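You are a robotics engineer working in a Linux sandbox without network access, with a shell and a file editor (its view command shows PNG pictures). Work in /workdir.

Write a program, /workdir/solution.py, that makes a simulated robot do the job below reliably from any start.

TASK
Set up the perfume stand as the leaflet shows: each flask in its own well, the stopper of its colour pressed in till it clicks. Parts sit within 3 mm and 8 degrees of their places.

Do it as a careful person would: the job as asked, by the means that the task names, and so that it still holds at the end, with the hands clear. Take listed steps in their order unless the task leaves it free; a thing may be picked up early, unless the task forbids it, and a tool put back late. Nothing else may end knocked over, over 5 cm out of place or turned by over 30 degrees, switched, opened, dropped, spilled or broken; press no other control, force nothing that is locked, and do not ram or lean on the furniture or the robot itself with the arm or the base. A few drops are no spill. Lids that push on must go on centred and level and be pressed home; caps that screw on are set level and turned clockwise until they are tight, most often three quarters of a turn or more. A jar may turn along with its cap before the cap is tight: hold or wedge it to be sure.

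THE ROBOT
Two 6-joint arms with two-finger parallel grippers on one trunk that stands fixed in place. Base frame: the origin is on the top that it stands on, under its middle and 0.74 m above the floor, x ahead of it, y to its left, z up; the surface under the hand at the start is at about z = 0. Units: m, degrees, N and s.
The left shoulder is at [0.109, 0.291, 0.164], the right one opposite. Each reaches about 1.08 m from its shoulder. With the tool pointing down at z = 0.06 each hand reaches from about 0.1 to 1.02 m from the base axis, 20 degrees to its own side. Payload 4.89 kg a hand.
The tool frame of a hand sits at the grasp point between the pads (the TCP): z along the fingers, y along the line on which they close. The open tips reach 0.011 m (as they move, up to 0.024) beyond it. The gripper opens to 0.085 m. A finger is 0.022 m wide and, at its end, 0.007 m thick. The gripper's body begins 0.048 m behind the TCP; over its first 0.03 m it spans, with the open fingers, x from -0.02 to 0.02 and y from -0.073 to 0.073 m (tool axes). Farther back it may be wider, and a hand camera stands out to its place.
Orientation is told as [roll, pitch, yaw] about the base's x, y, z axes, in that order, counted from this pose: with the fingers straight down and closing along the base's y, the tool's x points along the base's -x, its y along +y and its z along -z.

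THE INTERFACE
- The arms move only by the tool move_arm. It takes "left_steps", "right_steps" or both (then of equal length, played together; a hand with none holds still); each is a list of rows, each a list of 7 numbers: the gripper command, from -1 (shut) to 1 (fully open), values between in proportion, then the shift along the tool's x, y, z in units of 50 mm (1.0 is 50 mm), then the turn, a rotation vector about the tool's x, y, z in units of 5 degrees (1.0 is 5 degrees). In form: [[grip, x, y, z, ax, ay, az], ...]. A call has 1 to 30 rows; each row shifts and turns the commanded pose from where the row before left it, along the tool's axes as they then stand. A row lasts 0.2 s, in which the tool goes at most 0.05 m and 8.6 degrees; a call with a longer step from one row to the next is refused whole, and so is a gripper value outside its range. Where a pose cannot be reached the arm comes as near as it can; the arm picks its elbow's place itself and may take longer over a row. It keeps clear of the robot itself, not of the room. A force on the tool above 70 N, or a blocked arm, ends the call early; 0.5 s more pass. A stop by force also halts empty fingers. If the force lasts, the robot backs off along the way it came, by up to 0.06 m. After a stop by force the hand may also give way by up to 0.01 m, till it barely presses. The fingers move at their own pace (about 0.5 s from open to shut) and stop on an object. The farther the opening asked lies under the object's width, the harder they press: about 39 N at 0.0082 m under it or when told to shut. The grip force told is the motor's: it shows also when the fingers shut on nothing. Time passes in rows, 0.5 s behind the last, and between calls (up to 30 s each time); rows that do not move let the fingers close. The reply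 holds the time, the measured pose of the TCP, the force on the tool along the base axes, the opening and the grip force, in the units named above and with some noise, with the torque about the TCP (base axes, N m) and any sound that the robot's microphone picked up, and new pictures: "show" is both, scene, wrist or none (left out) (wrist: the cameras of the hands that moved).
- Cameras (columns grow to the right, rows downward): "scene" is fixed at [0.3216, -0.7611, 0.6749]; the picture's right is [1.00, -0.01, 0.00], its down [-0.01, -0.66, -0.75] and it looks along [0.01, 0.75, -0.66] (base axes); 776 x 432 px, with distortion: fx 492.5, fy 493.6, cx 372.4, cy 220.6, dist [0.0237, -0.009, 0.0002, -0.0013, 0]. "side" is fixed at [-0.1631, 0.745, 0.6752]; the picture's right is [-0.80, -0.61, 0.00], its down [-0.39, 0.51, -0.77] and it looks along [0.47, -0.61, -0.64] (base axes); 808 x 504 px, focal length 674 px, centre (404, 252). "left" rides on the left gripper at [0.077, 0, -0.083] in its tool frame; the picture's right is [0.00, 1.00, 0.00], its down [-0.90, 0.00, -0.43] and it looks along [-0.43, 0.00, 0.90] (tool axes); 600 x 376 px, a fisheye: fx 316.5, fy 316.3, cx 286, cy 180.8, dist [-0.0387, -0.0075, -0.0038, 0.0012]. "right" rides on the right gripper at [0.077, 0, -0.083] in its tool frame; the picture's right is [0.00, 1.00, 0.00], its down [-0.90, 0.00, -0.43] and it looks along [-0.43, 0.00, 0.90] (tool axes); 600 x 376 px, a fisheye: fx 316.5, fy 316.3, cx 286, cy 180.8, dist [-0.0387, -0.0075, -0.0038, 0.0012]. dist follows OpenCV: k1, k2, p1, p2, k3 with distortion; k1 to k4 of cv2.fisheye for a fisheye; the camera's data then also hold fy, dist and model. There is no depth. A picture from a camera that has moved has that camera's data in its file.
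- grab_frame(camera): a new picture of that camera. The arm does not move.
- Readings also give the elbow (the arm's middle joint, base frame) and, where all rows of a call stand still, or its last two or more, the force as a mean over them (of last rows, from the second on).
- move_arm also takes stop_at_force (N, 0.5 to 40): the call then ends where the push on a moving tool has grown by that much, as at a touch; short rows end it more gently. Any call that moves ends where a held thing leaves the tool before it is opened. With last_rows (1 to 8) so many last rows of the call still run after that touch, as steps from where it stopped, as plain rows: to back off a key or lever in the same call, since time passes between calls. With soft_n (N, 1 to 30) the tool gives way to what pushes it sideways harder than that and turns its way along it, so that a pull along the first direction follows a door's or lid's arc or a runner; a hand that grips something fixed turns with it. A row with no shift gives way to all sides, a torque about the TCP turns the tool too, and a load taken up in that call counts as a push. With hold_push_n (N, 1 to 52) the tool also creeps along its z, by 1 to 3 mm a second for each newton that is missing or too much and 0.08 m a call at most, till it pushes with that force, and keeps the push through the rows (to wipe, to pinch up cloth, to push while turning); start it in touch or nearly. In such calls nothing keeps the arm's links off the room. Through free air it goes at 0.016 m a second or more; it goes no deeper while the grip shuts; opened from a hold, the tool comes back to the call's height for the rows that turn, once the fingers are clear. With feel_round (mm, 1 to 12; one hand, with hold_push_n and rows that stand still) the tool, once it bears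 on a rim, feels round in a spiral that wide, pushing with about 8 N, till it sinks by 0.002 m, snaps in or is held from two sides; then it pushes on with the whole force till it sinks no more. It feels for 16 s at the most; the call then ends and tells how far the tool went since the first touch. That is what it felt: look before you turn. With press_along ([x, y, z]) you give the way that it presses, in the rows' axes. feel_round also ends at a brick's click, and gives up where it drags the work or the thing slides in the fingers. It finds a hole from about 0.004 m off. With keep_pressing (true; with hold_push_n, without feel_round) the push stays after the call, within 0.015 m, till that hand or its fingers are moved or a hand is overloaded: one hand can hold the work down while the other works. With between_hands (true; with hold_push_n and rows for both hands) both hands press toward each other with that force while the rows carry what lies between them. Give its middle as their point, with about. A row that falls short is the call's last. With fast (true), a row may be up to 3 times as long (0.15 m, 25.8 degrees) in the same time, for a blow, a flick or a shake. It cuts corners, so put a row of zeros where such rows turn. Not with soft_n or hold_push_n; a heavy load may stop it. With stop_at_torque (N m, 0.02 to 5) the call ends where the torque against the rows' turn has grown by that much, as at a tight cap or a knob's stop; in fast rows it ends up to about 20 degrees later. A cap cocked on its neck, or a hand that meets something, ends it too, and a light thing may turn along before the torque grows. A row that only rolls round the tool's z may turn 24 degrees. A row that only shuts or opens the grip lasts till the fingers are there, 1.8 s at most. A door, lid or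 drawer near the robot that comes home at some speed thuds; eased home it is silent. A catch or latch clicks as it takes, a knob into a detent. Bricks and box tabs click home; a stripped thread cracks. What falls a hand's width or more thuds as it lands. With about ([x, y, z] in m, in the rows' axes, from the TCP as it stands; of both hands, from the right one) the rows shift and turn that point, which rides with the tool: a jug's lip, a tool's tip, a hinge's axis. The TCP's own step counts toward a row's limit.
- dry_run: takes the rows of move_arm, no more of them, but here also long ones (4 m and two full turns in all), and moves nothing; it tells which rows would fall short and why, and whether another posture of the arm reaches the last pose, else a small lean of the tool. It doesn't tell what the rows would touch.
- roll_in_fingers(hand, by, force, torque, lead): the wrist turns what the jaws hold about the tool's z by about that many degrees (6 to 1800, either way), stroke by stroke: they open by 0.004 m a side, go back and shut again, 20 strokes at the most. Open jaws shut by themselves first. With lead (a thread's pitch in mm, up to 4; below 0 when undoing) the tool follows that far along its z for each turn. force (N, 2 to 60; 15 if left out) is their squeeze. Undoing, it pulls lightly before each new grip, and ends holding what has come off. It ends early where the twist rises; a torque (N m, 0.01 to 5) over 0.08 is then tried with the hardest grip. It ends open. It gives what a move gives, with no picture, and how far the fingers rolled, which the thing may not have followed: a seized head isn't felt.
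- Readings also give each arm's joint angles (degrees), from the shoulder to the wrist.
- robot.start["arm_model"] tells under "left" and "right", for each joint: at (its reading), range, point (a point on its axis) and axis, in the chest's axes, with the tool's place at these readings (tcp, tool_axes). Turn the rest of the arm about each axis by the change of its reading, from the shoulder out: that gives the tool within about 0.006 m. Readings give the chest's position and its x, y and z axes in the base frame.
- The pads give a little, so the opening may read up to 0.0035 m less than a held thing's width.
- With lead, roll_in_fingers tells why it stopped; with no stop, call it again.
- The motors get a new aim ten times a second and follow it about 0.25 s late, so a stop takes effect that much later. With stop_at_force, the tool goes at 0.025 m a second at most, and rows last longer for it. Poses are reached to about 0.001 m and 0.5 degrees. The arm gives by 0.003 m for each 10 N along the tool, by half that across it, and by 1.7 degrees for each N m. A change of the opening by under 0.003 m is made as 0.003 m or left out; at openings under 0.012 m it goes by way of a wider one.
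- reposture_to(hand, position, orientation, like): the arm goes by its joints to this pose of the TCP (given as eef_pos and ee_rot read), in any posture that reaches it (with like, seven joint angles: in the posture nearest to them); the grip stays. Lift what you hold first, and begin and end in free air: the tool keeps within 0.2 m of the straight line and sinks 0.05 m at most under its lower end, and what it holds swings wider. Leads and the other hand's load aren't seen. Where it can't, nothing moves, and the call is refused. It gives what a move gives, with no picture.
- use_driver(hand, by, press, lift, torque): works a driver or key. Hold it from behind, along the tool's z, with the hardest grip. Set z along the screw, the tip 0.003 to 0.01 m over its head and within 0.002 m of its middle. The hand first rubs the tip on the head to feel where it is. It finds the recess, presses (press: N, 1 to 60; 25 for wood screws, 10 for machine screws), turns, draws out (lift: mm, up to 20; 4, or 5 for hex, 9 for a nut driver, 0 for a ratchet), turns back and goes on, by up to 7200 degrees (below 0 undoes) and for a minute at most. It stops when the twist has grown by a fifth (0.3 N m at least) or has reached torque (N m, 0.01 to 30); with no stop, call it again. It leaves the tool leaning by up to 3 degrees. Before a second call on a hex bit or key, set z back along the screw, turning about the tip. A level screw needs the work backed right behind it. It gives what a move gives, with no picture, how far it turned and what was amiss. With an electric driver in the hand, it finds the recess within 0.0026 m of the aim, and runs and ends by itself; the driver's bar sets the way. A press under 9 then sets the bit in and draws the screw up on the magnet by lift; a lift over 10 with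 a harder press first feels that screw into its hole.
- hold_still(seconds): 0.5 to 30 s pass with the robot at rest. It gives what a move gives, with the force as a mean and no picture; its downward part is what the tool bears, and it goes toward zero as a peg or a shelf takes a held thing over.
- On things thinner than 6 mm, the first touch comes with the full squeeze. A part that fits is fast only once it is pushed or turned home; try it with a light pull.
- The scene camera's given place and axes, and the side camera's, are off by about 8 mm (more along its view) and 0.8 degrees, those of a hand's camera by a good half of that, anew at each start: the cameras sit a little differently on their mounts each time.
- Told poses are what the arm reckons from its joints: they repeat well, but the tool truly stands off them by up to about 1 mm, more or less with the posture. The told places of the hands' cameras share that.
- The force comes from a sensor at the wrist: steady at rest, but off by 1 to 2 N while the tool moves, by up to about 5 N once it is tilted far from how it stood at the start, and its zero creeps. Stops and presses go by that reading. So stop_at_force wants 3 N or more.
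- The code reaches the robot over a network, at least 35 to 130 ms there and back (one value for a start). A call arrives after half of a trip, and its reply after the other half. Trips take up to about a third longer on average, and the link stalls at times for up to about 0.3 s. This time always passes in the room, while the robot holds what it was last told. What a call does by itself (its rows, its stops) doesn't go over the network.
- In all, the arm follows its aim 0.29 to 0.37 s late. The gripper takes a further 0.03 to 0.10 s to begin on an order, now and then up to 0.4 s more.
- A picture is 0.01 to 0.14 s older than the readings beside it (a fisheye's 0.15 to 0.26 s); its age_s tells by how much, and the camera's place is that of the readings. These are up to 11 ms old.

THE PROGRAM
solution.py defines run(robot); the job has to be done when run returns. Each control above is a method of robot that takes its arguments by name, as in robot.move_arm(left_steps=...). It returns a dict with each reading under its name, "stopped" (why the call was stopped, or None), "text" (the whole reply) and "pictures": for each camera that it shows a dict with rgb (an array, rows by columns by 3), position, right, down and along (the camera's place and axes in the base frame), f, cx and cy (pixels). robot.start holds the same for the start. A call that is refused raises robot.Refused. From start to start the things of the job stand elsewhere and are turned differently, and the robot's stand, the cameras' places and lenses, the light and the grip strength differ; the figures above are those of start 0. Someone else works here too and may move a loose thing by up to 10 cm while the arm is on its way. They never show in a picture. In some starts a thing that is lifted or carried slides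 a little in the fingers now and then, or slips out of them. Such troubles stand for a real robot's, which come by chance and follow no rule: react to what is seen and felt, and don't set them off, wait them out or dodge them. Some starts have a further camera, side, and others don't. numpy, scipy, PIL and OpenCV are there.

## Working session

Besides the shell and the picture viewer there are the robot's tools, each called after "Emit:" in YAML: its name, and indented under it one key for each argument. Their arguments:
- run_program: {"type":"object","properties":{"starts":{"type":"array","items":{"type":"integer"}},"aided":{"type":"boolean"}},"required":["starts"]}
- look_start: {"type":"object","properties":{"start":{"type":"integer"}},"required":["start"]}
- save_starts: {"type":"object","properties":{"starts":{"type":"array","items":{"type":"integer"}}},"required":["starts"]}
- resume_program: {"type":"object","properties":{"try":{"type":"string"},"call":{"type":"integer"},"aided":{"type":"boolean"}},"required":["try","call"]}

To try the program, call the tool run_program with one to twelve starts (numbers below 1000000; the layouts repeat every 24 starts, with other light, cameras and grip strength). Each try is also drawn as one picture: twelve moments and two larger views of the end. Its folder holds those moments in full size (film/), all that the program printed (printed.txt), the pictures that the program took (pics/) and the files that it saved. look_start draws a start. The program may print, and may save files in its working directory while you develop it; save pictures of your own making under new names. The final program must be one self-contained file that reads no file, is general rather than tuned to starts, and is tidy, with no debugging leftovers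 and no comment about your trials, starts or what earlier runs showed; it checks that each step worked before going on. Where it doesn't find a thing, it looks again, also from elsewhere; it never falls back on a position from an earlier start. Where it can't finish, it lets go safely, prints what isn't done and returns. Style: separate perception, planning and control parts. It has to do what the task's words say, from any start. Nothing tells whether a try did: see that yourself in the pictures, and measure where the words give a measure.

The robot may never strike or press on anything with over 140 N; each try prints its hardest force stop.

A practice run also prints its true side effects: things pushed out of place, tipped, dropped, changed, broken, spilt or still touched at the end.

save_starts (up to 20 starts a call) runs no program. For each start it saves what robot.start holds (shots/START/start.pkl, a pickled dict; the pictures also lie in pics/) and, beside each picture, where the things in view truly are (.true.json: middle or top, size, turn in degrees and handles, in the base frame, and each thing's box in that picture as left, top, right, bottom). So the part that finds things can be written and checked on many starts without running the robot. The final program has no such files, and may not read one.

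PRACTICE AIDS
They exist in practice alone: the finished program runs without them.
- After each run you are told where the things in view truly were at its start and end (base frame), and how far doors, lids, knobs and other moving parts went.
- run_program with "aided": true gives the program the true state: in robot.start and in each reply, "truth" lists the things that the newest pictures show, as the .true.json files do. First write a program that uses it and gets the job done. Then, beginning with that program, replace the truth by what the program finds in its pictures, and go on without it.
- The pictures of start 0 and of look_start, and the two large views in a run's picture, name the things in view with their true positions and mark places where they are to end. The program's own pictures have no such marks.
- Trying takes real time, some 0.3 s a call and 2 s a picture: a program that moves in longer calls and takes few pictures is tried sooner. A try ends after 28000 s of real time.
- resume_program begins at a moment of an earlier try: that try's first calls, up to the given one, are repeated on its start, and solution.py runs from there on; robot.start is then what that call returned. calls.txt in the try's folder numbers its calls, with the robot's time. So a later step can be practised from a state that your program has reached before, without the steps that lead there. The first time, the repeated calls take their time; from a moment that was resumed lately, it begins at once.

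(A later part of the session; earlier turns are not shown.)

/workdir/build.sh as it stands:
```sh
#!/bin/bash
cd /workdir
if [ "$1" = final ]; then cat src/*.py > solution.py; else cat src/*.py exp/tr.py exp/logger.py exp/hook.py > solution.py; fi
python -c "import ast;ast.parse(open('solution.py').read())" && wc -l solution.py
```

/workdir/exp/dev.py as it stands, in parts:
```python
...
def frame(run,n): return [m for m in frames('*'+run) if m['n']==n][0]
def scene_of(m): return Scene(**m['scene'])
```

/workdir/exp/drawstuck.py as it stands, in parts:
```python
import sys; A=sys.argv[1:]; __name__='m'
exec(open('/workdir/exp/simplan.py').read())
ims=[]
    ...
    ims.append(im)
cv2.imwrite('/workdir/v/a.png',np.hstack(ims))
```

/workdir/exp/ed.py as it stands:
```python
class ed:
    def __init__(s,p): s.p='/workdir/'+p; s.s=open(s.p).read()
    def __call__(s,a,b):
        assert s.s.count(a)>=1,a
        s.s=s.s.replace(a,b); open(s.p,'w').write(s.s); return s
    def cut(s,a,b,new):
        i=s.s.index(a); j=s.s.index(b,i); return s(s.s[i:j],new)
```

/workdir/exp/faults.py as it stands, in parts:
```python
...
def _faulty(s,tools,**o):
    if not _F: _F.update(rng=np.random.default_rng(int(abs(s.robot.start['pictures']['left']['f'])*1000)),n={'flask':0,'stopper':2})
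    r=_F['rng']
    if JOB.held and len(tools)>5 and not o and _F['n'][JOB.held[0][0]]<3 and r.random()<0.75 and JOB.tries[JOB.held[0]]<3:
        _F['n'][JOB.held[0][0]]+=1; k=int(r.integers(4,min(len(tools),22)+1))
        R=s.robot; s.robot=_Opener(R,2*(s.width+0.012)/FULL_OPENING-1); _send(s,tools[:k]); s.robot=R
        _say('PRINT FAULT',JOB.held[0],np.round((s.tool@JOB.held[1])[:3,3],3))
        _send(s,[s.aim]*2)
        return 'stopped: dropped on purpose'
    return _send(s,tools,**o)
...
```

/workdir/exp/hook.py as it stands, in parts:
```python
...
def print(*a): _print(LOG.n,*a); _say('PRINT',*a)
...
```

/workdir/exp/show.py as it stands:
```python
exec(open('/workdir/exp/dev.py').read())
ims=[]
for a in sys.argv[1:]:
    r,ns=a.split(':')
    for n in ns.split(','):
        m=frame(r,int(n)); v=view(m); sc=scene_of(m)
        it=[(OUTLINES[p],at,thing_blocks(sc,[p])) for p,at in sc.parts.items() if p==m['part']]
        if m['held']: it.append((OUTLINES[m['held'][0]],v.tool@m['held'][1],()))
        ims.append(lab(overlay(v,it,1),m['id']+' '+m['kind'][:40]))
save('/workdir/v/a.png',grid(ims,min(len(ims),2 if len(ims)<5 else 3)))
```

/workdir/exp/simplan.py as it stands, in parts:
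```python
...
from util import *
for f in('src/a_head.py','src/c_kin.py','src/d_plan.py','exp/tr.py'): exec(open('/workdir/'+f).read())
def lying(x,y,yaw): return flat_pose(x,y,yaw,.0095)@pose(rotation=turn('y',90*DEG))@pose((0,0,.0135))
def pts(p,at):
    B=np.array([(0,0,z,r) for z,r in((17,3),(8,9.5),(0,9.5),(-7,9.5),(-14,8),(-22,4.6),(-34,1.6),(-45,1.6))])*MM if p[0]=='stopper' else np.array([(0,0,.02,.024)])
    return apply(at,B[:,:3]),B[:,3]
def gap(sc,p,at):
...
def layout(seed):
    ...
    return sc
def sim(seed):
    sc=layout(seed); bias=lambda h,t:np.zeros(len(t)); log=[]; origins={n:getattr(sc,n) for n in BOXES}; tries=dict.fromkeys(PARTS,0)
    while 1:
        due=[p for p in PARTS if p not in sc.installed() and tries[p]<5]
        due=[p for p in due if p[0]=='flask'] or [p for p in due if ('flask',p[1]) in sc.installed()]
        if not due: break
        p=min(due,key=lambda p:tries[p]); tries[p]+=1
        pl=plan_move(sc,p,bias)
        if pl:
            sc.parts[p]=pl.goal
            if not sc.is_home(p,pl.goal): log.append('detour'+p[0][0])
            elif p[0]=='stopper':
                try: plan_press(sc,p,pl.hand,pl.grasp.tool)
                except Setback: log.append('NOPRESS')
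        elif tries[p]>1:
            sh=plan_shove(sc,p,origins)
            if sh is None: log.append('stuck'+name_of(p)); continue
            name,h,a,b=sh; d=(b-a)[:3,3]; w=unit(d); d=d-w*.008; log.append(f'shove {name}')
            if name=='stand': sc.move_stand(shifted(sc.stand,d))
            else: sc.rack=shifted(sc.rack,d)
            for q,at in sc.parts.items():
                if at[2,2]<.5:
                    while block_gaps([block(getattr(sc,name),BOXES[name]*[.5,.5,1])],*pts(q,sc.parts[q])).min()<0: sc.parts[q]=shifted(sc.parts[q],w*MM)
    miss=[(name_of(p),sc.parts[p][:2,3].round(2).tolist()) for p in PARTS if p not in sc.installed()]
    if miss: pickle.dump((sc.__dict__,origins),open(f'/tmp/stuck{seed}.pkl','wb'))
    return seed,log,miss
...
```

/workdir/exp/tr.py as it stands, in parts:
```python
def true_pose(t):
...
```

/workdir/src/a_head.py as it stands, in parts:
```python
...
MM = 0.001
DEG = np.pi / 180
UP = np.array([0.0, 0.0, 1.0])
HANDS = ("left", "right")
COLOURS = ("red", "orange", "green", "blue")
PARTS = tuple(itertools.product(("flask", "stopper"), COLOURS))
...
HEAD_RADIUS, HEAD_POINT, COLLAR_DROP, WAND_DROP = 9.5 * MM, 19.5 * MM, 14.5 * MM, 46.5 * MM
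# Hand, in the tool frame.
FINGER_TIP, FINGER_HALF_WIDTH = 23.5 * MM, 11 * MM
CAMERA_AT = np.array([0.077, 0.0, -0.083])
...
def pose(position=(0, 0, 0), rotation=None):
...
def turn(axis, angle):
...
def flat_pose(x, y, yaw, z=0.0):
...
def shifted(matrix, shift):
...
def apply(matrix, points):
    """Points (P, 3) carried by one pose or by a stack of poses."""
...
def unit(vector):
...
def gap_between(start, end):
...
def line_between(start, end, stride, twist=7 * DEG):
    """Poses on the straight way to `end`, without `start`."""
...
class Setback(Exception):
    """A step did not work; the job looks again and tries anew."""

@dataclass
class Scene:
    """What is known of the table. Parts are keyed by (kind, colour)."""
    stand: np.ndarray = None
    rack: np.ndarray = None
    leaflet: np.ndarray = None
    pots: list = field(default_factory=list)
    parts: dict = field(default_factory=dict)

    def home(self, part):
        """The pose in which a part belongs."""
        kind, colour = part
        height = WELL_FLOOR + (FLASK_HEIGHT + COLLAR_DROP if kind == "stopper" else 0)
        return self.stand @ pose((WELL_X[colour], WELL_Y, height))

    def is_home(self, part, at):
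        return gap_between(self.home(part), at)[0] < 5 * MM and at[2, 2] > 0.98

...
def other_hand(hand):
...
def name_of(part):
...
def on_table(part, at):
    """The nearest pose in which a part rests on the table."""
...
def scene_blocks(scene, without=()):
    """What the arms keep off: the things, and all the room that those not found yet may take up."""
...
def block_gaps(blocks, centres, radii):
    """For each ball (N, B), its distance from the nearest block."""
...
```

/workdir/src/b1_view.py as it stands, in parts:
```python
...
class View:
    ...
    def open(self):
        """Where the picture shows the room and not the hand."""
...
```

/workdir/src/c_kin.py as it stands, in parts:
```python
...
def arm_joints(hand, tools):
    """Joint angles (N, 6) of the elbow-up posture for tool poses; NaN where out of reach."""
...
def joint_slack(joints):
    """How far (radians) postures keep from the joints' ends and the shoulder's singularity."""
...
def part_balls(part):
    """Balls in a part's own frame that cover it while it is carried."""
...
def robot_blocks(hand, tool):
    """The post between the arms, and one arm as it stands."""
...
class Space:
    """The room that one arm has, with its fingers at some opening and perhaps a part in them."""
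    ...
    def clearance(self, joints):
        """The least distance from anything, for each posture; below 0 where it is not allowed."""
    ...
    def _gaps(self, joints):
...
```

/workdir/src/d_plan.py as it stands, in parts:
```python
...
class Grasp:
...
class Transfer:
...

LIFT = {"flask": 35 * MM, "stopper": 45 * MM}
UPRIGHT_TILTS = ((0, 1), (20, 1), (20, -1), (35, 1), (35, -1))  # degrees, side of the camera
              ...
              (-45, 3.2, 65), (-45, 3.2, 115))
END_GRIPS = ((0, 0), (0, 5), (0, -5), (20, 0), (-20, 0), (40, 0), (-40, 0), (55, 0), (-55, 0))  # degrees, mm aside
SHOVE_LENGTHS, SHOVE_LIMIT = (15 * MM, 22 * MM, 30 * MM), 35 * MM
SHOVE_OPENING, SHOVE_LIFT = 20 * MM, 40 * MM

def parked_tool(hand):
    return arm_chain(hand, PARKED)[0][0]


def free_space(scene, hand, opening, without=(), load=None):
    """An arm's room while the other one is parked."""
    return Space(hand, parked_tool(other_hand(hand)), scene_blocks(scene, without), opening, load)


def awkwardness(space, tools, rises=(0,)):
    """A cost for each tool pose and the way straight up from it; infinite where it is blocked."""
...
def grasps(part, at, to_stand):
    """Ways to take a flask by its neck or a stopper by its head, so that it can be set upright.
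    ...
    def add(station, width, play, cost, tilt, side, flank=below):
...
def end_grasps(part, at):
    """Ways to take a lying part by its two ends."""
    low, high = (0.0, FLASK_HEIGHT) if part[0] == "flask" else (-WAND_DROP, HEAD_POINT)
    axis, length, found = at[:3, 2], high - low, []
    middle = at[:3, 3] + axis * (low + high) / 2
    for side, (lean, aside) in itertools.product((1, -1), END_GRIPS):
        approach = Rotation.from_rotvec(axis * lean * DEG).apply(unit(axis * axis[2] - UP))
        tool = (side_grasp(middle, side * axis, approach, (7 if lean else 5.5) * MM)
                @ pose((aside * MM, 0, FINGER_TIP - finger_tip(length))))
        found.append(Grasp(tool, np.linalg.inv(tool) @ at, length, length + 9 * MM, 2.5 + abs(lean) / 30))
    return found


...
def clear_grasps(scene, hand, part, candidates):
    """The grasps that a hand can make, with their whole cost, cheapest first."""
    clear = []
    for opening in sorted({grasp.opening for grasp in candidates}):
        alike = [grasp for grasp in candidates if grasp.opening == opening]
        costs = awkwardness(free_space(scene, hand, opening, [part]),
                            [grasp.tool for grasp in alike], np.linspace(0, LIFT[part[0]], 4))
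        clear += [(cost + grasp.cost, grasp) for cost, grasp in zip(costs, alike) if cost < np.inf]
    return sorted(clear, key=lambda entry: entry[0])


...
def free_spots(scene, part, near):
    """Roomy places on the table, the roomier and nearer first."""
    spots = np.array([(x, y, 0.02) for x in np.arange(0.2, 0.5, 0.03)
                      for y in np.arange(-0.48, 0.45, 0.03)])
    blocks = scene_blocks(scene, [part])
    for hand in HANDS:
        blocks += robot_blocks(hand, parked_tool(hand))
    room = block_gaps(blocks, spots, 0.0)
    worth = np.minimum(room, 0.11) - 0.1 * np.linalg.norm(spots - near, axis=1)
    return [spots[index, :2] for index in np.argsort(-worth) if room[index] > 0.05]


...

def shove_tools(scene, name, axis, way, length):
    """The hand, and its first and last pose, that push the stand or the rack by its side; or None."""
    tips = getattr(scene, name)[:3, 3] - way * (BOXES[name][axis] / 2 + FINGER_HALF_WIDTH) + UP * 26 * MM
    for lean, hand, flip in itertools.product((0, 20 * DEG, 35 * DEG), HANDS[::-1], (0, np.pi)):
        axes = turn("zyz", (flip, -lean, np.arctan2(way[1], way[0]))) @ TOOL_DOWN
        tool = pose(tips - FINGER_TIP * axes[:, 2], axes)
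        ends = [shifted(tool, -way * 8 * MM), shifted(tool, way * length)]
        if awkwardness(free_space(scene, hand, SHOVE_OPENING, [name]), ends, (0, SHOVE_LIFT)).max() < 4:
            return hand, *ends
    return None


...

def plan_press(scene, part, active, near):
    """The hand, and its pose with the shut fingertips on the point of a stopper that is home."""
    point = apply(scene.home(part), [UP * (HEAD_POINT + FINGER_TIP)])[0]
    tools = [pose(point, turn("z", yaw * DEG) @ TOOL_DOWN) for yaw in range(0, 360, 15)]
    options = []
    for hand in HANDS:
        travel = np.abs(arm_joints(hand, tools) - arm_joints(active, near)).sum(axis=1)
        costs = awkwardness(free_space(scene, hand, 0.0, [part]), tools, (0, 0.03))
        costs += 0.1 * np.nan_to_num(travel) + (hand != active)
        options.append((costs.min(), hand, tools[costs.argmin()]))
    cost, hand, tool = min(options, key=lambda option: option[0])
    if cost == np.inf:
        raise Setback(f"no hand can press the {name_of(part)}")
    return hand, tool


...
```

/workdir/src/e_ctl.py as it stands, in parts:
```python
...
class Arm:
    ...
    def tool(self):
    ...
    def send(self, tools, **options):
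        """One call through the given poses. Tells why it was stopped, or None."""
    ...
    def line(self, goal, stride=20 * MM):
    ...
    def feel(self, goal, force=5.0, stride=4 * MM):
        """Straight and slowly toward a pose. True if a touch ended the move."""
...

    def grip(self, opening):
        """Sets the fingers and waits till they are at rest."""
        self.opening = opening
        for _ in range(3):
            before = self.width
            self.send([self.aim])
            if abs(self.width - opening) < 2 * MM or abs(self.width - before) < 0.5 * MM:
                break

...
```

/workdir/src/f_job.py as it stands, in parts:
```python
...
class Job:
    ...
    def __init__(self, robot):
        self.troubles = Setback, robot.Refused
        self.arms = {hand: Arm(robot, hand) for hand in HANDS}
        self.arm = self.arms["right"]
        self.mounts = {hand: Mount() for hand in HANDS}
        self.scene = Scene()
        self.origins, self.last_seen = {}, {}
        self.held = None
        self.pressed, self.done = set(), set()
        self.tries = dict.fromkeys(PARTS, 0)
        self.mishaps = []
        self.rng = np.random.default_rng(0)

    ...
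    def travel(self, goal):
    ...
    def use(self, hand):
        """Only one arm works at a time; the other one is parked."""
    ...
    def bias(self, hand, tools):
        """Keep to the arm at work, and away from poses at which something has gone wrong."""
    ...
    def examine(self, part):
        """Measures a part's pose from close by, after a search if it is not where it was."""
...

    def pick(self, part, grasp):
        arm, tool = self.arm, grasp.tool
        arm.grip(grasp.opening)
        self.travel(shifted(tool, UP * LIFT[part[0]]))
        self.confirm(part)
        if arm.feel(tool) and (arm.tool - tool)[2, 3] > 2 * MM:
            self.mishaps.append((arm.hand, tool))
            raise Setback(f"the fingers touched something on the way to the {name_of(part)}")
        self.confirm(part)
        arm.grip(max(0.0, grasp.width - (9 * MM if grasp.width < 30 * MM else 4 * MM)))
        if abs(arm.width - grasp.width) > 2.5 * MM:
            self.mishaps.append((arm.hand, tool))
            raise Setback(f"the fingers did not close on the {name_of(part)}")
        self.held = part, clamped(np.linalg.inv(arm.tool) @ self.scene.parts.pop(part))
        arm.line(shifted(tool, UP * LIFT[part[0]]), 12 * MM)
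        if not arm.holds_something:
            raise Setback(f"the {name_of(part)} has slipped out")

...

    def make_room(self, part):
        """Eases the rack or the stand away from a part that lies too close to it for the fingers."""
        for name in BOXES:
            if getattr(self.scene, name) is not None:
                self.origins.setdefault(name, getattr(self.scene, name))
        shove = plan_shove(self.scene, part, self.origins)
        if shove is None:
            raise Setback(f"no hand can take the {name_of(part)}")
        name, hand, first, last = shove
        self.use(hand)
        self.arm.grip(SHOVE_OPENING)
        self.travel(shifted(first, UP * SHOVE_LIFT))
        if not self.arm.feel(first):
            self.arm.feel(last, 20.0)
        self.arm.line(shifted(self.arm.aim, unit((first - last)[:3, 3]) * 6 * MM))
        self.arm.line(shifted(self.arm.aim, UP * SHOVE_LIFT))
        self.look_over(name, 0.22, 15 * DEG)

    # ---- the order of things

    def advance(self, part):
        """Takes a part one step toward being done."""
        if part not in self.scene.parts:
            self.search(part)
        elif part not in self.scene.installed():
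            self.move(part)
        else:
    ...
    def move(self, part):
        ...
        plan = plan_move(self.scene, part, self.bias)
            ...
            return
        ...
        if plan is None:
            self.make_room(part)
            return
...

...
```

```bash
cd /workdir && export OMP_NUM_THREADS=1 && python exp/drops.py 020 | cut -c10-130; python exp/show.py 020_start82:700; cat > exp/why.py <<'EOF'
exec(open('/workdir/exp/dev.py').read())
np.set_printoptions(precision=1)
m=frame(sys.argv[1],int(sys.argv[2])); sc=scene_of(m); p=m['part']; at=sc.parts[p]; R=[]
print((np.linalg.inv(sc.leaflet)@at)[:3,2:].T*[[1],[1000]], (np.linalg.inv(true_pose(m['T']['leaflet']))@sc.leaflet)[:3,3]*1000)
for h in HANDS:
  for g in grasps(p,at,False):
    J=arm_joints(h,[g.tool,shifted(g.tool,UP*.045)])
    if not np.isfinite(J).all(): continue
    sp=free_space(sc,h,g.opening,[p]); e=Space(h,parked_tool(other_hand(h)),[],g.opening)
    R.append((sp.clearance(J).min(),f'{h} {g.width*1000:.0f} {g.opening*1000:.0f} {g.tool[:3,2]} {(J[0]/DEG).round()} slack {(joint_slack(J)/DEG).round()} self {e._gaps(J)*1000} all {sp._gaps(J)*1000}'))
[print('  ',r[1]) for r in sorted(R)[::-1][:6]]
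EOF
python exp/why.py 020_start82 700
```

```text
77 97 F blue flask [ 0.229 -0.024  0.149] [([0.206, -0.005, 0.035], 0)] moved 0.03
77 165 F orange flask [0.309 0.055 0.151] [([0.392, 0.176, 0.017], 90)] moved 0.147
77 241 F red flask [0.308 0.137 0.166] [([0.294, 0.202, 0.035], 0)] moved 0.066
77 386 F red stopper [ 0.321 -0.014  0.18 ] [([0.141, -0.177, 0.01], 90)] moved 0.243
78 98 F orange flask [0.369 0.162 0.131] [([0.404, 0.258, 0.017], 90)] moved 0.102
78 238 F green flask [0.247 0.069 0.131] [([0.261, 0.146, 0.035], 0)] moved 0.078
78 309 F red flask [0.384 0.082 0.131] [([0.366, 0.118, 0.071], 0)] moved 0.04
78 382 F blue stopper [ 0.306 -0.113  0.078] [([0.302, -0.111, 0.01], 90)] moved 0.004
79 99 F green flask [0.349 0.435 0.149] [([0.339, 0.488, 0.035], 0)] moved 0.054
79 171 N blue flask [0.35  0.277 0.121] [([0.346, 0.349, 0.012], 90)] moved 0.072
79 171 F blue flask [0.35  0.277 0.121] [([0.346, 0.349, 0.012], 90)] moved 0.072
79 251 F red flask [0.145 0.051 0.306] [([0.162, 0.099, 0.071], 0)] moved 0.051
79 409 F orange stopper [0.139 0.038 0.193] [([0.378, 0.125, 0.01], 90)] moved 0.255
80 96 F orange flask [0.314 0.08  0.146] [([0.349, 0.088, 0.035], 0)] moved 0.036
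80 166 F red flask [0.211 0.152 0.135] [([0.284, 0.188, 0.035], 0)] moved 0.082
80 236 F blue flask [0.377 0.15  0.14 ] [([0.387, 0.213, 0.035], 0)] moved 0.064
80 337 F red stopper [0.253 0.116 0.148] [([0.297, 0.061, 0.01], 90)] moved 0.07
81 101 F green flask [ 0.41  -0.044  0.146] [([0.435, -0.007, 0.035], 0)] moved 0.045
81 170 F orange flask [ 0.314 -0.056  0.134] [([0.286, 0.027, 0.071], 0)] moved 0.088
81 279 F red flask [0.25  0.044 0.137] [([0.186, 0.074, 0.035], 0)] moved 0.071
81 379 F orange stopper [ 0.341 -0.067  0.175] [([0.377, -0.092, 0.01], 90)] moved 0.044
82 96 F blue flask [ 0.385 -0.032  0.146] [([0.432, -0.008, 0.035], 0)] moved 0.053
82 167 F green flask [ 0.27  -0.003  0.17 ] [([0.342, 0.059, 0.071], 0)] moved 0.095
82 233 F orange flask [0.325 0.15  0.141] [([0.286, 0.264, 0.022], 90)] moved 0.12
82 418 F red stopper [0.362 0.093 0.163] [([0.464, -0.03, 0.01], 90)] moved 0.16
[[-1.   0.   0. ]
 [-9.3 -7.2  9.5]] [ 0.  -1.8 -0. ]
   right 66 75 [-0.  0. -1.] [ 30.  24. 113. 137.  90.  30.] slack [43. 45.] self [16.6 61.6] all [-0.3 22.2]
   left 66 75 [-0.  0. -1.] [ 36.  29. 105. 134.  90.  36.] slack [51. 53.] self [16.6 61.6] all [-0.3 22.2]
   right 66 75 [ 0.3  0.  -0.9] [ 35.  24. 123. 164. 101.  33.] slack [33. 35.] self [15.8 60.8] all [-0.7 21.8]
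   right 66 75 [ 0.3  0.  -0.9] [  35.   24.  123.  164.  101. -147.] slack [19. 19.] self [15.8 60.8] all [-0.7 21.8]
   left 66 75 [ 0.3  0.  -0.9] [ 41.  29. 115. 158. 103.  40.] slack [41. 43.] self [15.8 60.8] all [-0.7 21.8]
   left 66 75 [ 0.3  0.  -0.9] [  41.   29.  115.  158.  103. -140.] slack [26. 26.] self [15.8 60.8] all [-0.7 21.8]
```

View /workdir/v/a.png

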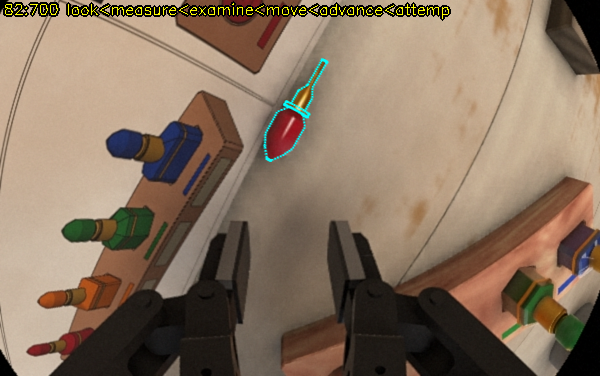

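```bash
cd /workdir && export OMP_NUM_THREADS=1 && cat > /tmp/e.py <<'EOF'
exec(open('/workdir/exp/ed.py').read())
ed('exp/simplan.py')("def sim(seed):\n    sc=layout(seed);",'''def rolled(seed):
    sc=layout(seed); r=np.random.default_rng(seed+1); p=('stopper',COLOURS[r.integers(4)])
    for q in PARTS:
        if q!=p: sc.parts[q]=sc.home(q)
    while 1:
        x,y,a=r.uniform(.15,.45),r.uniform(-.45,.2),r.uniform(-np.pi,np.pi); s=r.choice([-1,1]); d=s*np.array([-np.sin(a),np.cos(a)])
        if gap(sc,p,lying(x,y,a))<.003: continue
        for k in range(200):
            x,y=(x,y)+d*.001
            if gap(sc,p,lying(x,y,a))<.0005: break
        else: continue
        if x>0: break
    if r.random()<.6:
        for k in range(400):
            st=r.normal(0,[.001,.001,.04])
            if st[:2]@d>0.7*np.hypot(*st[:2]) and gap(sc,p,lying(*((x,y,a)+st)))>0: x,y,a=(x,y,a)+st
            if gap(sc,p,lying(x,y,a))>.006: break
    sc.parts[p]=lying(x,y,a); return sc
def sim(seed):
    sc=layout(seed) if seed<10000 else rolled(seed);''')("log.append('stuck'+name_of(p)); continue","log.append('stuck'+name_of(p)); sc.cramped.add(p); continue")
ed('src/a_head.py')("    parts: dict = field(default_factory=dict)\n","    parts: dict = field(default_factory=dict)\n    cramped: set = field(default_factory=set)  # parts that the fingers reach only by brushing past things\n")
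e=ed('src/d_plan.py')
e.cut("END_GRIPS =","SHOVE_LENGTHS",'''END_GRIPS = ((0, 0), (0, 5), (0, 7.5), (20, 0), (40, 0), (55, 0))  # degrees, mm aside; either way
BRUSHING = 2.5 * MM
''')
e('''    for side, (lean, aside) in itertools.product((1, -1), END_GRIPS):
        approach = Rotation.from_rotvec(axis * lean * DEG)''','''    for side, way, (lean, aside) in itertools.product((1, -1), (1, -1), END_GRIPS):
        approach = Rotation.from_rotvec(axis * way * lean * DEG)''')("pose((aside * MM, 0,","pose((way * aside * MM, 0,")("        found.append(Grasp(tool, np.linalg.inv(tool) @ at, length, length + 9 * MM, 2.5 + abs(lean) / 30))","        cost = 2.5 + lean / 30 + (aside / 6) ** 2\n        found.append(Grasp(tool, np.linalg.inv(tool) @ at, length, length + 9 * MM, cost))")
e('''    clear = []
''','''    clear, leeway = [], BRUSHING * (part in scene.cramped)
    things = [(frame, half, rounding - leeway) for frame, half, rounding in scene_blocks(scene, [part])]
''')("        costs = awkwardness(free_space(scene, hand, opening, [part]),","        costs = awkwardness(Space(hand, parked_tool(other_hand(hand)), things, opening),")
ed('src/f_job.py')('''        if shove is None:
''','''        if shove is None:
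            self.scene.cramped.add(part)
''')('''        arm.line(shifted(tool, UP * LIFT[part[0]]), 12 * MM)
        if not arm.holds''','''        self.scene.cramped.discard(part)
        arm.line(shifted(tool, UP * LIFT[part[0]]), 12 * MM)
        if not arm.holds''')
EOF
python /tmp/e.py; time timeout 570 python exp/simplan.py "range(10000,10300)" | sed "s/'detour.',* *//g; s/\('stuck[a-z ]*', \)\+/S /g" > /tmp/o.txt; grep -c "shove rack.*\[\]$" /tmp/o.txt;  grep -c "shove stand.*\[\]$" /tmp/o.txt; grep -c "\[S.*\[\]$" /tmp/o.txt; grep -v "\[\]$" /tmp/o.txt
```

```text
0
0
0multiprocessing.pool.RemoteTraceback: 
"""
Traceback (most recent call last):
  File "/workdir/exp/simplan.py", line 55, in sim
    pl=plan_move(sc,p,bias)
  File "<string>", line 190, in plan_move
  File "<string>", line 145, in plan_transfer
  File "<string>", line 85, in grasps
NameError: name 'OUTLINES' is not defined
"""

The above exception was the direct cause of the following exception:

Traceback (most recent call last):
  File "/workdir/exp/simplan.py", line 76, in <module>
    for s,l,m in mp.Pool(2).imap(sim,eval(sys.argv[1])):
                 ~~~~~~~~~~~~~~~^^^^^^^^^^^^^^^^^^^^^^^
NameError: name 'OUTLINES' is not defined

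real	0m0.688s
user	0m0.999s
sys	0m0.058s
```

```bash
cd /workdir && export OMP_NUM_THREADS=1 && sed -i "s#'src/a_head.py','src/c_kin.py'#'src/a_head.py','src/b1_view.py','src/b2_looks.py','src/c_kin.py'#" exp/simplan.py exp/feasmap.py; time timeout 570 python exp/simplan.py "range(10000,10300)" | sed "s/'detour.',* *//g; s/\('stuck[a-z ]*', \)\+/S /g" > /tmp/o.txt; grep -c "shove rack.*\[\]$" /tmp/o.txt;  grep -c "shove stand.*\[\]$" /tmp/o.txt; grep -c "\[S.*\[\]$" /tmp/o.txt; grep -v "\[\]$" /tmp/o.txt
```

```text
21
46
6
10000 [S 'stuckorange stopper'] [('orange stopper', [0.48, -0.12])]
10010 [S 'stuckgreen stopper'] [('green stopper', [0.47, -0.41])]
10014 [S 'stuckblue stopper'] [('blue stopper', [0.13, -0.36])]
10026 [S 'stuckred stopper'] [('red stopper', [0.51, -0.2])]
10030 [S 'stuckred stopper'] [('red stopper', [0.43, 0.03])]
10034 [S 'stuckorange stopper'] [('orange stopper', [0.49, -0.17])]
10065 [S 'stuckred stopper'] [('red stopper', [0.45, -0.23])]
10085 [S 'stuckblue stopper'] [('blue stopper', [0.19, 0.04])]
10087 [S 'stuckred stopper'] [('red stopper', [0.12, -0.51])]
10092 [S 'stuckorange stopper'] [('orange stopper', [0.44, 0.15])]
10095 [S 'stuckred stopper'] [('red stopper', [0.06, -0.01])]
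10099 [S 'stuckgreen stopper'] [('green stopper', [0.15, -0.42])]
10100 [S 'stuckblue stopper'] [('blue stopper', [0.15, -0.45])]
10124 [S 'stuckgreen stopper'] [('green stopper', [0.45, 0.14])]
10127 [S 'stuckorange stopper'] [('orange stopper', [0.56, -0.4])]
10140 [S 'stuckgreen stopper'] [('green stopper', [0.14, -0.38])]
10172 [S 'stuckgreen stopper'] [('green stopper', [0.6, -0.54])]
10173 [S 'stuckred stopper'] [('red stopper', [0.45, 0.29])]
10175 [S 'stuckorange stopper'] [('orange stopper', [0.23, -0.24])]
10176 [S 'stuckgreen stopper'] [('green stopper', [0.49, 0.04])]
10177 [S 'stuckgreen stopper'] [('green stopper', [0.06, 0.01])]
10180 [S 'stuckgreen stopper'] [('green stopper', [0.46, -0.0])]
10185 [S 'stuckblue stopper'] [('blue stopper', [0.05, -0.05])]
10190 [S 'stuckorange stopper'] [('orange stopper', [0.48, 0.19])]
10194 [S 'stuckred stopper'] [('red stopper', [0.48, -0.11])]
10204 [S 'stuckred stopper'] [('red stopper', [0.13, -0.34])]
10210 [S 'stuckblue stopper'] [('blue stopper', [-0.02, -0.33])]
10223 [S 'stuckorange stopper'] [('orange stopper', [0.55, -0.42])]
10225 [S 'stuckblue stopper'] [('blue stopper', [0.07, -0.33])]
10226 [S 'stuckgreen stopper'] [('green stopper', [0.01, 0.08])]
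10232 [S 'stuckgreen stopper'] [('green stopper', [0.53, -0.22])]
10242 [S 'stuckred stopper'] [('red stopper', [0.06, -0.02])]
10253 [S 'stuckorange stopper'] [('orange stopper', [0.13, -0.48])]
10254 [S 'stuckred stopper'] [('red stopper', [0.08, -0.02])]
10261 [S 'stuckorange stopper'] [('orange stopper', [0.46, -0.11])]
10273 [S 'stuckgreen stopper'] [('green stopper', [0.51, 0.11])]
10275 [S 'stuckred stopper'] [('red stopper', [0.47, -0.01])]
10277 [S 'stuckred stopper'] [('red stopper', [0.15, -0.45])]
10278 [S 'stuckorange stopper'] [('orange stopper', [0.14, -0.38])]
10283 [S 'stuckgreen stopper'] [('green stopper', [0.05, -0.33])]
10285 [S 'stuckorange stopper'] [('orange stopper', [0.47, 0.04])]
10286 [S 'stuckgreen stopper'] [('green stopper', [0.11, -0.34])]
10291 [S 'stuckgreen stopper'] [('green stopper', [0.15, -0.39])]
end
real	3m18.999s
user	6m35.316s
sys	0m0.099s
```

```bash
cd /workdir && export OMP_NUM_THREADS=1 && grep make_room runs/017_start54/log.txt runs/012_start6/log.txt runs/018_start76/log.txt | grep "20.0" | cut -c1-210; sed -i 's/np.hstack(ims))/cv2.resize(np.vstack([np.hstack(ims[i:i+5]) for i in range(0,len(ims),5)]),None,fx=.7,fy=.7,interpolation=cv2.INTER_AREA))/' exp/drawstuck.py; python exp/drawstuck.py 10000 10010 10026 10030 10034 10065 10092 10124 10173 10176 10180 10190 10085 10175 10127
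```

```text
runs/017_start54/log.txt:350 t=495.3 l n=6 {'stop_at_force': 20.0} [0.1959, -0.1888, 0.0501] [0.0, 0.2, 18.9] F=[-1.4, -0.9, 0.4] w=0.0204   | feel<make_room<move<advance<attempt<work<attempt
runs/012_start6/log.txt:301 t=451.5 l n=6 {'stop_at_force': 20.0} [0.1946, -0.1917, 0.0499] [0.1, 0.1, 18.8] F=[-2.3, -0.5, 1.4] w=0.0201   | feel<make_room<advance<work
runs/018_start76/log.txt:341 t=514.7 l n=6 {'stop_at_force': 20.0} [0.2017, -0.2354, 0.0497] [0.0, 0.0, -168.6] F=[0.5, 0.0, 0.4] w=0.0205   | feel<make_room<move<advance<attempt<work<attempt
```

View /workdir/v/a.png

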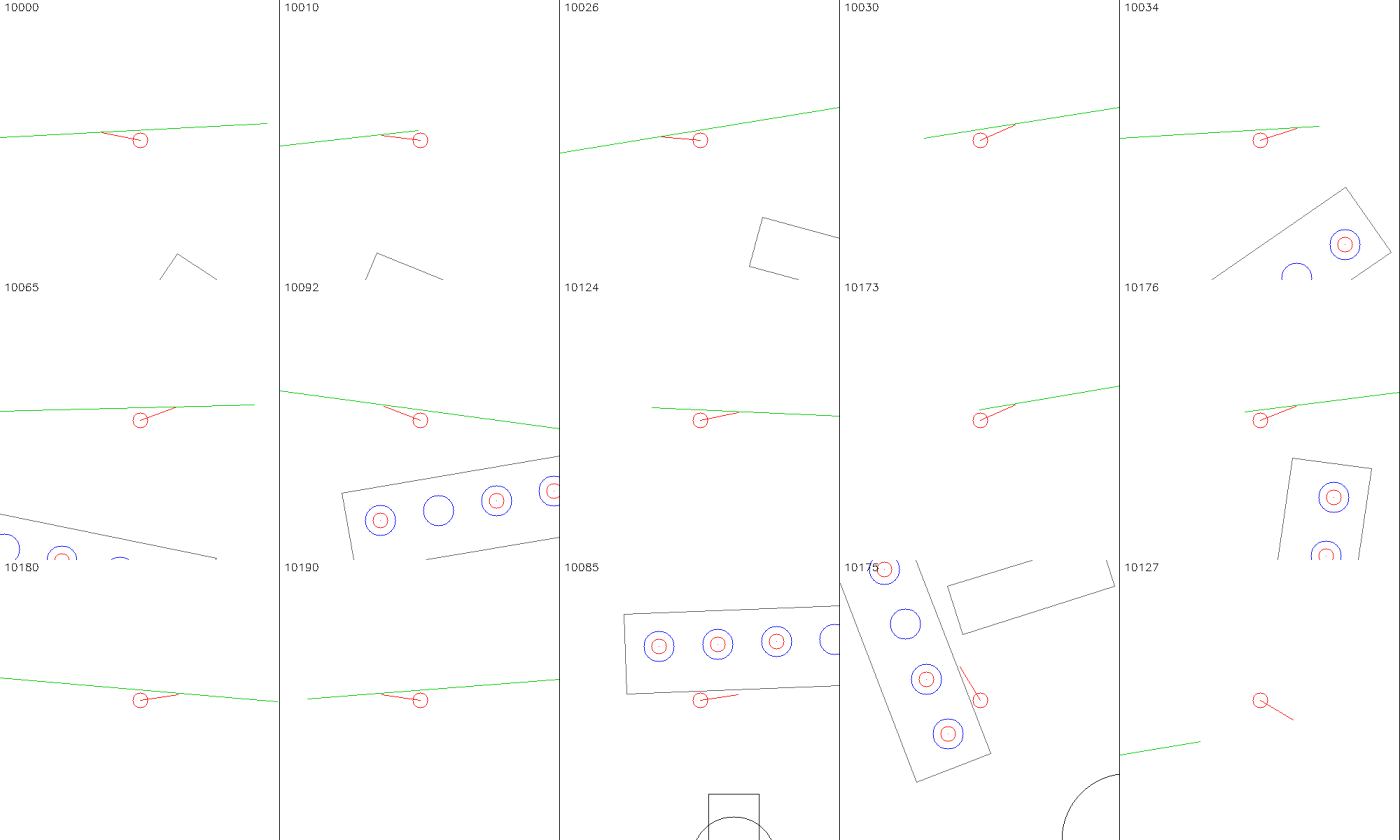

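```bash
cd /workdir && export OMP_NUM_THREADS=1 && mkdir -p bak && cp -r src bak/src_shove && cp exp/simplan.py bak/ && cat > /tmp/e.py <<'EOF'
exec(open('/workdir/exp/ed.py').read())
e=ed('src/d_plan.py')
e.cut('def shove_tools','def plan_press','''def ways_out(scene, part):
    """The directions in which a hemmed-in part can roll to where a hand can take it, nearest first."""
    at = scene.parts[part]
    across = unit(np.cross(UP, at[:3, 2]))
    blocks = scene_blocks(scene, [part]) + parked_blocks()
    ways = [across, -across]
    for distance in np.arange(10, 101, 10) * MM:
        spine = apply(at, [UP * HEAD_POINT, UP * 0, -UP * WAND_DROP])
        ways = [way for way in ways if block_gaps(blocks, spine + distance * way, 0.0).min() > 5 * MM]
        for way in ways:
            candidates = grasps(part, shifted(at, distance * way), False)
            if any(clear_grasps(scene, hand, part, candidates) for hand in HANDS):
                yield way


def plan_roll(scene, part, bias):
    """One stroke of the shut fingertips that rolls a lying stopper toward more room, or None."""
    at = scene.parts[part]
    if part[0] != "stopper" or abs(at[2, 2]) > 0.1:
        return None
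    for way in itertools.islice(ways_out(scene, part), 4):
        strokes = []
        for hand, lean, slant, side, length in itertools.product(HANDS, ROLL_LEANS, ROLL_SLANTS, (1, -1), ROLL_LENGTHS):
            onto = -np.sin(lean) * way - np.cos(lean) * UP
            ahead = np.cos(lean) * way - np.sin(lean) * UP
            axes = np.stack([side * ahead, side * np.cross(onto, ahead), onto], axis=1) @ turn("x", slant)
            touch = at[:3, 3] - HEAD_RADIUS * onto + (FINGER_HALF_WIDTH - length - 2 * MM) * ahead
            first = pose(touch, axes) @ pose((0, -np.sign(slant) * FINGER_THICKNESS, -FINGER_TIP))
            strokes.append(Stroke(hand, first, shifted(first, length * (way + ahead)), shifted(at, length * way),
                                  (abs(lean) + 2 * abs(slant)) / (30 * DEG) - length / (3 * MM)))
        for hand in HANDS:
            own = [stroke for stroke in strokes if stroke.hand == hand]
            firsts, lasts = np.array([(stroke.first, stroke.last) for stroke in own]).swapaxes(0, 1)
            space = free_space(scene, hand, 0.0, [part])
            costs = awkwardness(space, firsts, (0, ROLL_LIFT)) + awkwardness(space, lasts, (0, ROLL_LIFT))
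            for stroke, cost in zip(own, costs / 2 + bias(hand, firsts)):
                stroke.cost += cost
        best = min(strokes, key=lambda stroke: stroke.cost)
        if best.cost < np.inf:
            return best
    return None


''')
e.cut("SHOVE_LENGTHS","\n\ndef parked_tool",'''ROLL_LEANS, ROLL_SLANTS = np.array([0, 15, 30, 45]) * DEG, np.array([0, 25, -25]) * DEG
ROLL_LENGTHS, ROLL_LIFT = np.array([4, 6, 10, 15]) * MM, 30 * MM
''')
e('''LIFT = {''','''@dataclass
class Stroke:
    """Which hand rolls a part, from which pose of the tool to which, and where the part then lies."""
    hand: str
    first: np.ndarray
    last: np.ndarray
    goal: np.ndarray
    cost: float


LIFT = {''')
e('''def free_space(''','''def parked_blocks():
    return [item for hand in HANDS for item in robot_blocks(hand, parked_tool(hand))]


def free_space(''')
e('''    blocks = scene_blocks(scene, [part])
    for hand in HANDS:
        blocks += robot_blocks(hand, parked_tool(hand))
    room = block_gaps(blocks, spots, 0.0)''','''    room = block_gaps(scene_blocks(scene, [part]) + parked_blocks(), spots, 0.0)''')
ed('src/a_head.py')("FINGER_TIP, FINGER_HALF_WIDTH = 23.5 * MM, 11 * MM","FINGER_TIP, FINGER_HALF_WIDTH, FINGER_THICKNESS = 23.5 * MM, 11 * MM, 7 * MM")
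ed('exp/simplan.py').cut("            sh=plan_shove","    miss=",'''            st=plan_roll(sc,p,bias)
            if st is None: log.append('stuck'+name_of(p)); sc.cramped.add(p); tries[p]+=4; continue
            log.append('roll'); sc.parts[p]=st.goal
''')("tries[p]<5","tries[p]<14")
EOF
python /tmp/e.py;  time timeout 570 python exp/simplan.py "range(10000,10300)" | sed "s/'detour.',* *//g; s/\('stuck[a-z ]*',* *\)\+/S /g; s/'roll',* */R/g" > /tmp/o.txt; grep "\[\]$" /tmp/o.txt | cut -d' ' -f2- | sort | uniq -c;  grep -v "\[\]$" /tmp/o.txt
```

```text
      2 [RRR] []
      6 [RR] []
    102 [R] []
10095 [S ] [('red stopper', [0.06, -0.01])]
10177 [S ] [('green stopper', [0.06, 0.01])]
10185 [S ] [('blue stopper', [0.05, -0.05])]
10226 [S ] [('green stopper', [0.01, 0.08])]
10242 [S ] [('red stopper', [0.06, -0.02])]
10254 [S ] [('red stopper', [0.08, -0.02])]
end
real	1m37.204s
user	3m12.622s
sys	0m0.384s
```

```bash
cd /workdir && export OMP_NUM_THREADS=1 && cat > /tmp/e.py <<'EOF'
exec(open('/workdir/exp/ed.py').read())
e=ed('src/f_job.py')
e.cut('    def make_room','    # ---- the order','''    def roll_clear(self, part):
        """Rolls a stopper that lies too close to something for the fingers a little away from it."""
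        stroke = plan_roll(self.scene, part, self.bias)
        if stroke is None:
            raise Setback(f"no hand can take the {name_of(part)}")
        self.use(stroke.hand)
        arm = self.arm
        arm.grip(0.0)
        self.travel(shifted(stroke.first, UP * ROLL_LIFT))
        self.descend(part, shifted(stroke.first, UP * MM))
        arm.rub((stroke.last - stroke.first)[:3, 3])
        self.scene.parts[part] = stroke.goal
        arm.line(shifted(stroke.last, UP * ROLL_LIFT), 10 * MM)
        self.examine(part)
        if gap_between(self.scene.parts[part], stroke.goal)[0] > gap_between(stroke.first, stroke.last)[0] / 3:
            self.mishaps.append((stroke.hand, stroke.first))

''')
e("self.make_room(part)","self.roll_clear(part)")("        self.scene.cramped.discard(part)\n","")("self.origins, self.last_seen = {}, {}","self.last_seen = {}")
e('''        if arm.feel(tool) and (arm.tool - tool)[2, 3] > 2 * MM:
            self.mishaps.append((arm.hand, tool))
            raise Setback(f"the fingers touched something on the way to the {name_of(part)}")
''','''        self.descend(part, tool)
''')('''    def pick(self''','''    def descend(self, part, tool):
        """Lowers the empty fingers to a part, and stops if they meet anything before."""
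        arm = self.arm
        if arm.feel(tool) and (arm.tool - tool)[2, 3] > 2 * MM:
            self.mishaps.append((arm.hand, tool))
            raise Setback(f"the fingers touched something on the way to the {name_of(part)}")

    def pick(self''')
ed('src/e_ctl.py')('''    def grip(self''','''    def rub(self, shift):
        """Presses lightly on what lies under the fingertips, and moves them over it."""
        tools = line_between(self.aim, shifted(self.aim, shift), 2 * MM)
        self.send([self.aim] * 5 + list(tools), hold_push_n=5)
        self.aim = self.tool

    def grip(self''')
ed('src/a_head.py')("    cramped: set = field(default_factory=set)  # parts that the fingers reach only by brushing past things\n","")
e=ed('src/d_plan.py')
e("BRUSHING = 2.5 * MM\n","")('''    clear, leeway = [], BRUSHING * (part in scene.cramped)
    things = [(frame, half, rounding - leeway) for frame, half, rounding in scene_blocks(scene, [part])]
''','''    clear = []
''')("awkwardness(Space(hand, parked_tool(other_hand(hand)), things, opening),","awkwardness(free_space(scene, hand, opening, [part]),")
ed('exp/simplan.py')(" sc.cramped.add(p);","")
EOF
python /tmp/e.py; ./build.sh
```

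```text
2023 solution.py
```

Emit:
run_program:
  starts: [100,102]
  aided: true

```text
start 100: the program ran to its end; ended at 724 s after 473 calls; force stops 0; side effects: none; picture: runs/021_start100/film.png
truly, at the start (base frame, m): sandstone stand middle [0.306, 0.157, 0.018], turned -97.0 degrees; red flask middle [0.26, 0.389, 0.035], turned 70.0 degrees; orange flask middle [0.097, 0.058, 0.035], turned -166.0 degrees; green flask middle [0.399, 0.492, 0.035], turned -160.0 degrees; blue flask middle [0.163, 0.101, 0.035], turned 108.0 degrees; red stopper middle [0.231, -0.285, 0.01], turned -97.0 degrees; orange stopper middle [0.236, -0.047, 0.01], turned -145.0 degrees; green stopper middle [0.411, -0.098, 0.01], turned -84.0 degrees; blue stopper middle [0.141, -0.264, 0.01], turned -75.0 degrees; leaflet middle [0.592, 0.027, 0.133], turned -89.0 degrees; clay pot middle [0.64, -0.45, 0.046], turned -90.0 degrees; clay pot middle [0.66, 0.59, 0.046], turned -90.0 degrees
truly, at the end (base frame, m): sandstone stand middle [0.306, 0.157, 0.018], turned -97.0 degrees; red flask middle [0.327, 0.26, 0.054], turned 63.0 degrees; orange flask middle [0.317, 0.19, 0.054], turned -96.0 degrees; green flask middle [0.309, 0.121, 0.054], turned 143.0 degrees; blue flask middle [0.302, 0.051, 0.054], turned 83.0 degrees; red stopper middle [0.327, 0.26, 0.09], turned -71.0 degrees; orange stopper middle [0.317, 0.19, 0.09], turned -31.0 degrees; green stopper middle [0.309, 0.121, 0.09], turned -30.0 degrees; blue stopper middle [0.302, 0.051, 0.09], turned -84.0 degrees
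473 The perfume stand is set up.

start 102: the program ran to its end; ended at 932 s after 614 calls; force stops 0; side effects: none; picture: runs/021_start102/film.png
truly, at the start (base frame, m): sandstone stand middle [0.279, 0.071, 0.018], turned -169.0 degrees; red flask middle [0.171, 0.312, 0.035], turned 4.0 degrees; orange flask middle [0.387, 0.219, 0.035], turned -109.0 degrees; green flask middle [0.246, 0.318, 0.035], turned 57.0 degrees; blue flask middle [0.223, 0.187, 0.035], turned 162.0 degrees; red stopper middle [0.359, -0.081, 0.01], turned -80.0 degrees; orange stopper middle [0.199, -0.26, 0.01], turned 94.0 degrees; green stopper middle [0.399, -0.077, 0.01], turned -99.0 degrees; blue stopper middle [0.373, -0.168, 0.01], turned -40.0 degrees; leaflet middle [0.616, 0.066, 0.133], turned -85.0 degrees; clay pot middle [0.64, -0.45, 0.046], turned -90.0 degrees; clay pot middle [0.66, 0.59, 0.046], turned -90.0 degrees
truly, at the end (base frame, m): sandstone stand middle [0.279, 0.071, 0.018], turned -169.0 degrees; red flask middle [0.384, 0.083, 0.054], turned 59.0 degrees; orange flask middle [0.315, 0.07, 0.054], turned -169.0 degrees; green flask middle [0.246, 0.057, 0.054], turned 71.0 degrees; blue flask middle [0.177, 0.044, 0.054], turned -169.0 degrees; red stopper middle [0.384, 0.083, 0.09], turned -105.0 degrees; orange stopper middle [0.315, 0.07, 0.09], turned -12.0 degrees; green stopper middle [0.246, 0.057, 0.09], turned 128.0 degrees; blue stopper middle [0.177, 0.044, 0.09], turned -60.0 degrees
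194 Setback: the right arm stopped in row 5 (right hand): the held thing left the tool.
259 Setback: the right arm stopped in row 9 (right hand): the held thing left the tool.
356 Setback: the blue stopper is no longer where it was.
614 The perfume stand is set up.
```

```bash
cd /workdir && cat > exp/rolls.sh <<'EOF'
for r in /workdir/runs/$1*; do awk -v r=${r##*start} '/^  # track_part/{if(p){print "   after ",$3,$7,$8,$9,$10,$11,$12,$13,$14,$15,$16,$17,$18; p=0} last=$3" "$8" "$9" "$10" "$11} /rub<roll/{print r,"before",last; sub(/\|.*/,""); sub(/t=.*5}/,""); print "  ",substr($0,1,150); p=1}' $r/log.txt; done
EOF
bash exp/rolls.sh 021; python exp/drops.py 021; grep -B1 -A1 "rub<roll" runs/021_start100/log.txt | cut -c1-140
```

```text
100 before red ] [0.23, -0.285, 0.009]
   329  [0.2701, -0.2756, 0.0325] [0.1, 30.4, -6.6] F=[0.3, -0.2, 5.1] w=0.0   
   after  red 0. ] [0.244, -0.286, 0.009] tilt 90 err [-0.5, 0.1, 0.5] dtilt
102 before orange ] [0.2, -0.26, 0.009]
   532  [0.1687, -0.2765, 0.04] [-0.1, 15.4, -175.5] F=[-0.8, 1.8, 5.1] w=0.0   
   after  orange 0. ] [0.192, -0.261, 0.009] tilt 90 err [1.0, -0.5, -0.5] dtilt
21_start102 194 N red flask [0.266 0.243 0.122] [([0.276, 0.299, 0.018], 90)] moved 0.057
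21_start102 259 N red flask [0.357 0.145 0.13 ] [([0.306, 0.253, 0.018], 90)] moved 0.119
328 t=504.4 r n=8 {'stop_at_force': 5.0} [0.2431, -0.2724, 0.0419] [0.1, 30.2, -6.6] F=[0.2, 0.2, -0.8] w=0.0   | feel<descend<roll_clear<mo
329 t=509.3 r n=20 {'hold_push_n': 5} [0.2701, -0.2756, 0.0325] [0.1, 30.4, -6.6] F=[0.3, -0.2, 5.1] w=0.0   | rub<roll_clear<move<advance<a
330 t=511.1 r n=5  [0.2703, -0.2755, 0.0617] [0.2, 29.7, -6.6] F=[-0.3, 1.0, -2.6] w=0.0   | _reach<follow<line<roll_clear<move<advance<atte
```

```bash
cd /workdir && export OMP_NUM_THREADS=1 && cat > /tmp/e.py <<'EOF'
exec(open('/workdir/exp/ed.py').read())
ed('exp/simplan.py')("def rolled(seed):\n    sc=layout(seed); r=np.random.default_rng(seed+1); p=('stopper',COLOURS[r.integers(4)])\n    for q in PARTS:\n        if q!=p:",'''_lying=lying
def rolled(seed):
    sc=layout(seed); r=np.random.default_rng(seed+1); p=('stopper' if seed<20000 else 'flask',COLOURS[r.integers(4)])
    lying=_lying if seed<20000 else lambda x,y,a: on_table(p,flat_pose(x,y,a)@pose(rotation=turn('y',90*DEG)@turn('z',90*DEG))@pose((0,0,-.03)))
    for q in PARTS:
        if q!=p and (seed<20000 or q[0]=='flask' and r.random()<.6):''')("r.uniform(-.45,.2),","r.uniform(-.45,.2)*(1 if seed<20000 else -1),")("else np.array([(0,0,.02,.024)])","else np.array([(0,0,.02,.024)]) if at[2,2]>.9 else part_balls(p)-[0,0,0,.003]")
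EOF
python /tmp/e.py;  time timeout 570 python exp/simplan.py "range(20000,20200)" | sed "s/'detour.',* *//g; s/\('stuck[a-z ]*',* *\)\+/S /g; s/'roll',* */R/g" > /tmp/o.txt; grep "\[\]$" /tmp/o.txt | cut -d' ' -f2- | sort | uniq -c;  grep -v "\[\]$" /tmp/o.txt | cut -c1-48 | paste - - -
```

```text
      2 [R] []
20005 [S ] [('orange flask', [0.08, 0.31]), ('or	20009 [S ] [('blue flask', [-0.02, 0.32]), ('blu	20010 [S ] [('orange flask', [0.06, 0.03]), ('or
20036 [S ] [('orange flask', [0.04, -0.06]), ('o	20055 [S ] [('orange flask', [0.08, -0.02]), ('o	20065 [S ] [('red flask', [0.09, -0.01]), ('red 
20069 [S ] [('red flask', [0.12, 0.32]), ('red s	20079 [S ] [('blue flask', [0.09, -0.04]), ('blu	20109 [S ] [('blue flask', [0.09, 0.01]), ('blue
20118 [S ] [('orange flask', [0.17, 0.52]), ('or	20134 [S ] [('orange flask', [0.01, 0.09]), ('or	20160 [S ] [('blue flask', [0.3, -0.02]), ('blue
20174 [S ] [('blue flask', [0.09, 0.5]), ('blue 	20186 [S ] [('red flask', [0.31, 0.2]), ('red st	end
real	2m10.807s
user	4m18.349s
sys	0m1.083s
```

```bash
cd /workdir && sed -i "s/n={'flask':0,'stopper':2}/n={'flask':1,'stopper':0}/" exp/faults.py && ./build.sh && cat exp/faults.py >> solution.py
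```

```text
2023 solution.py
```

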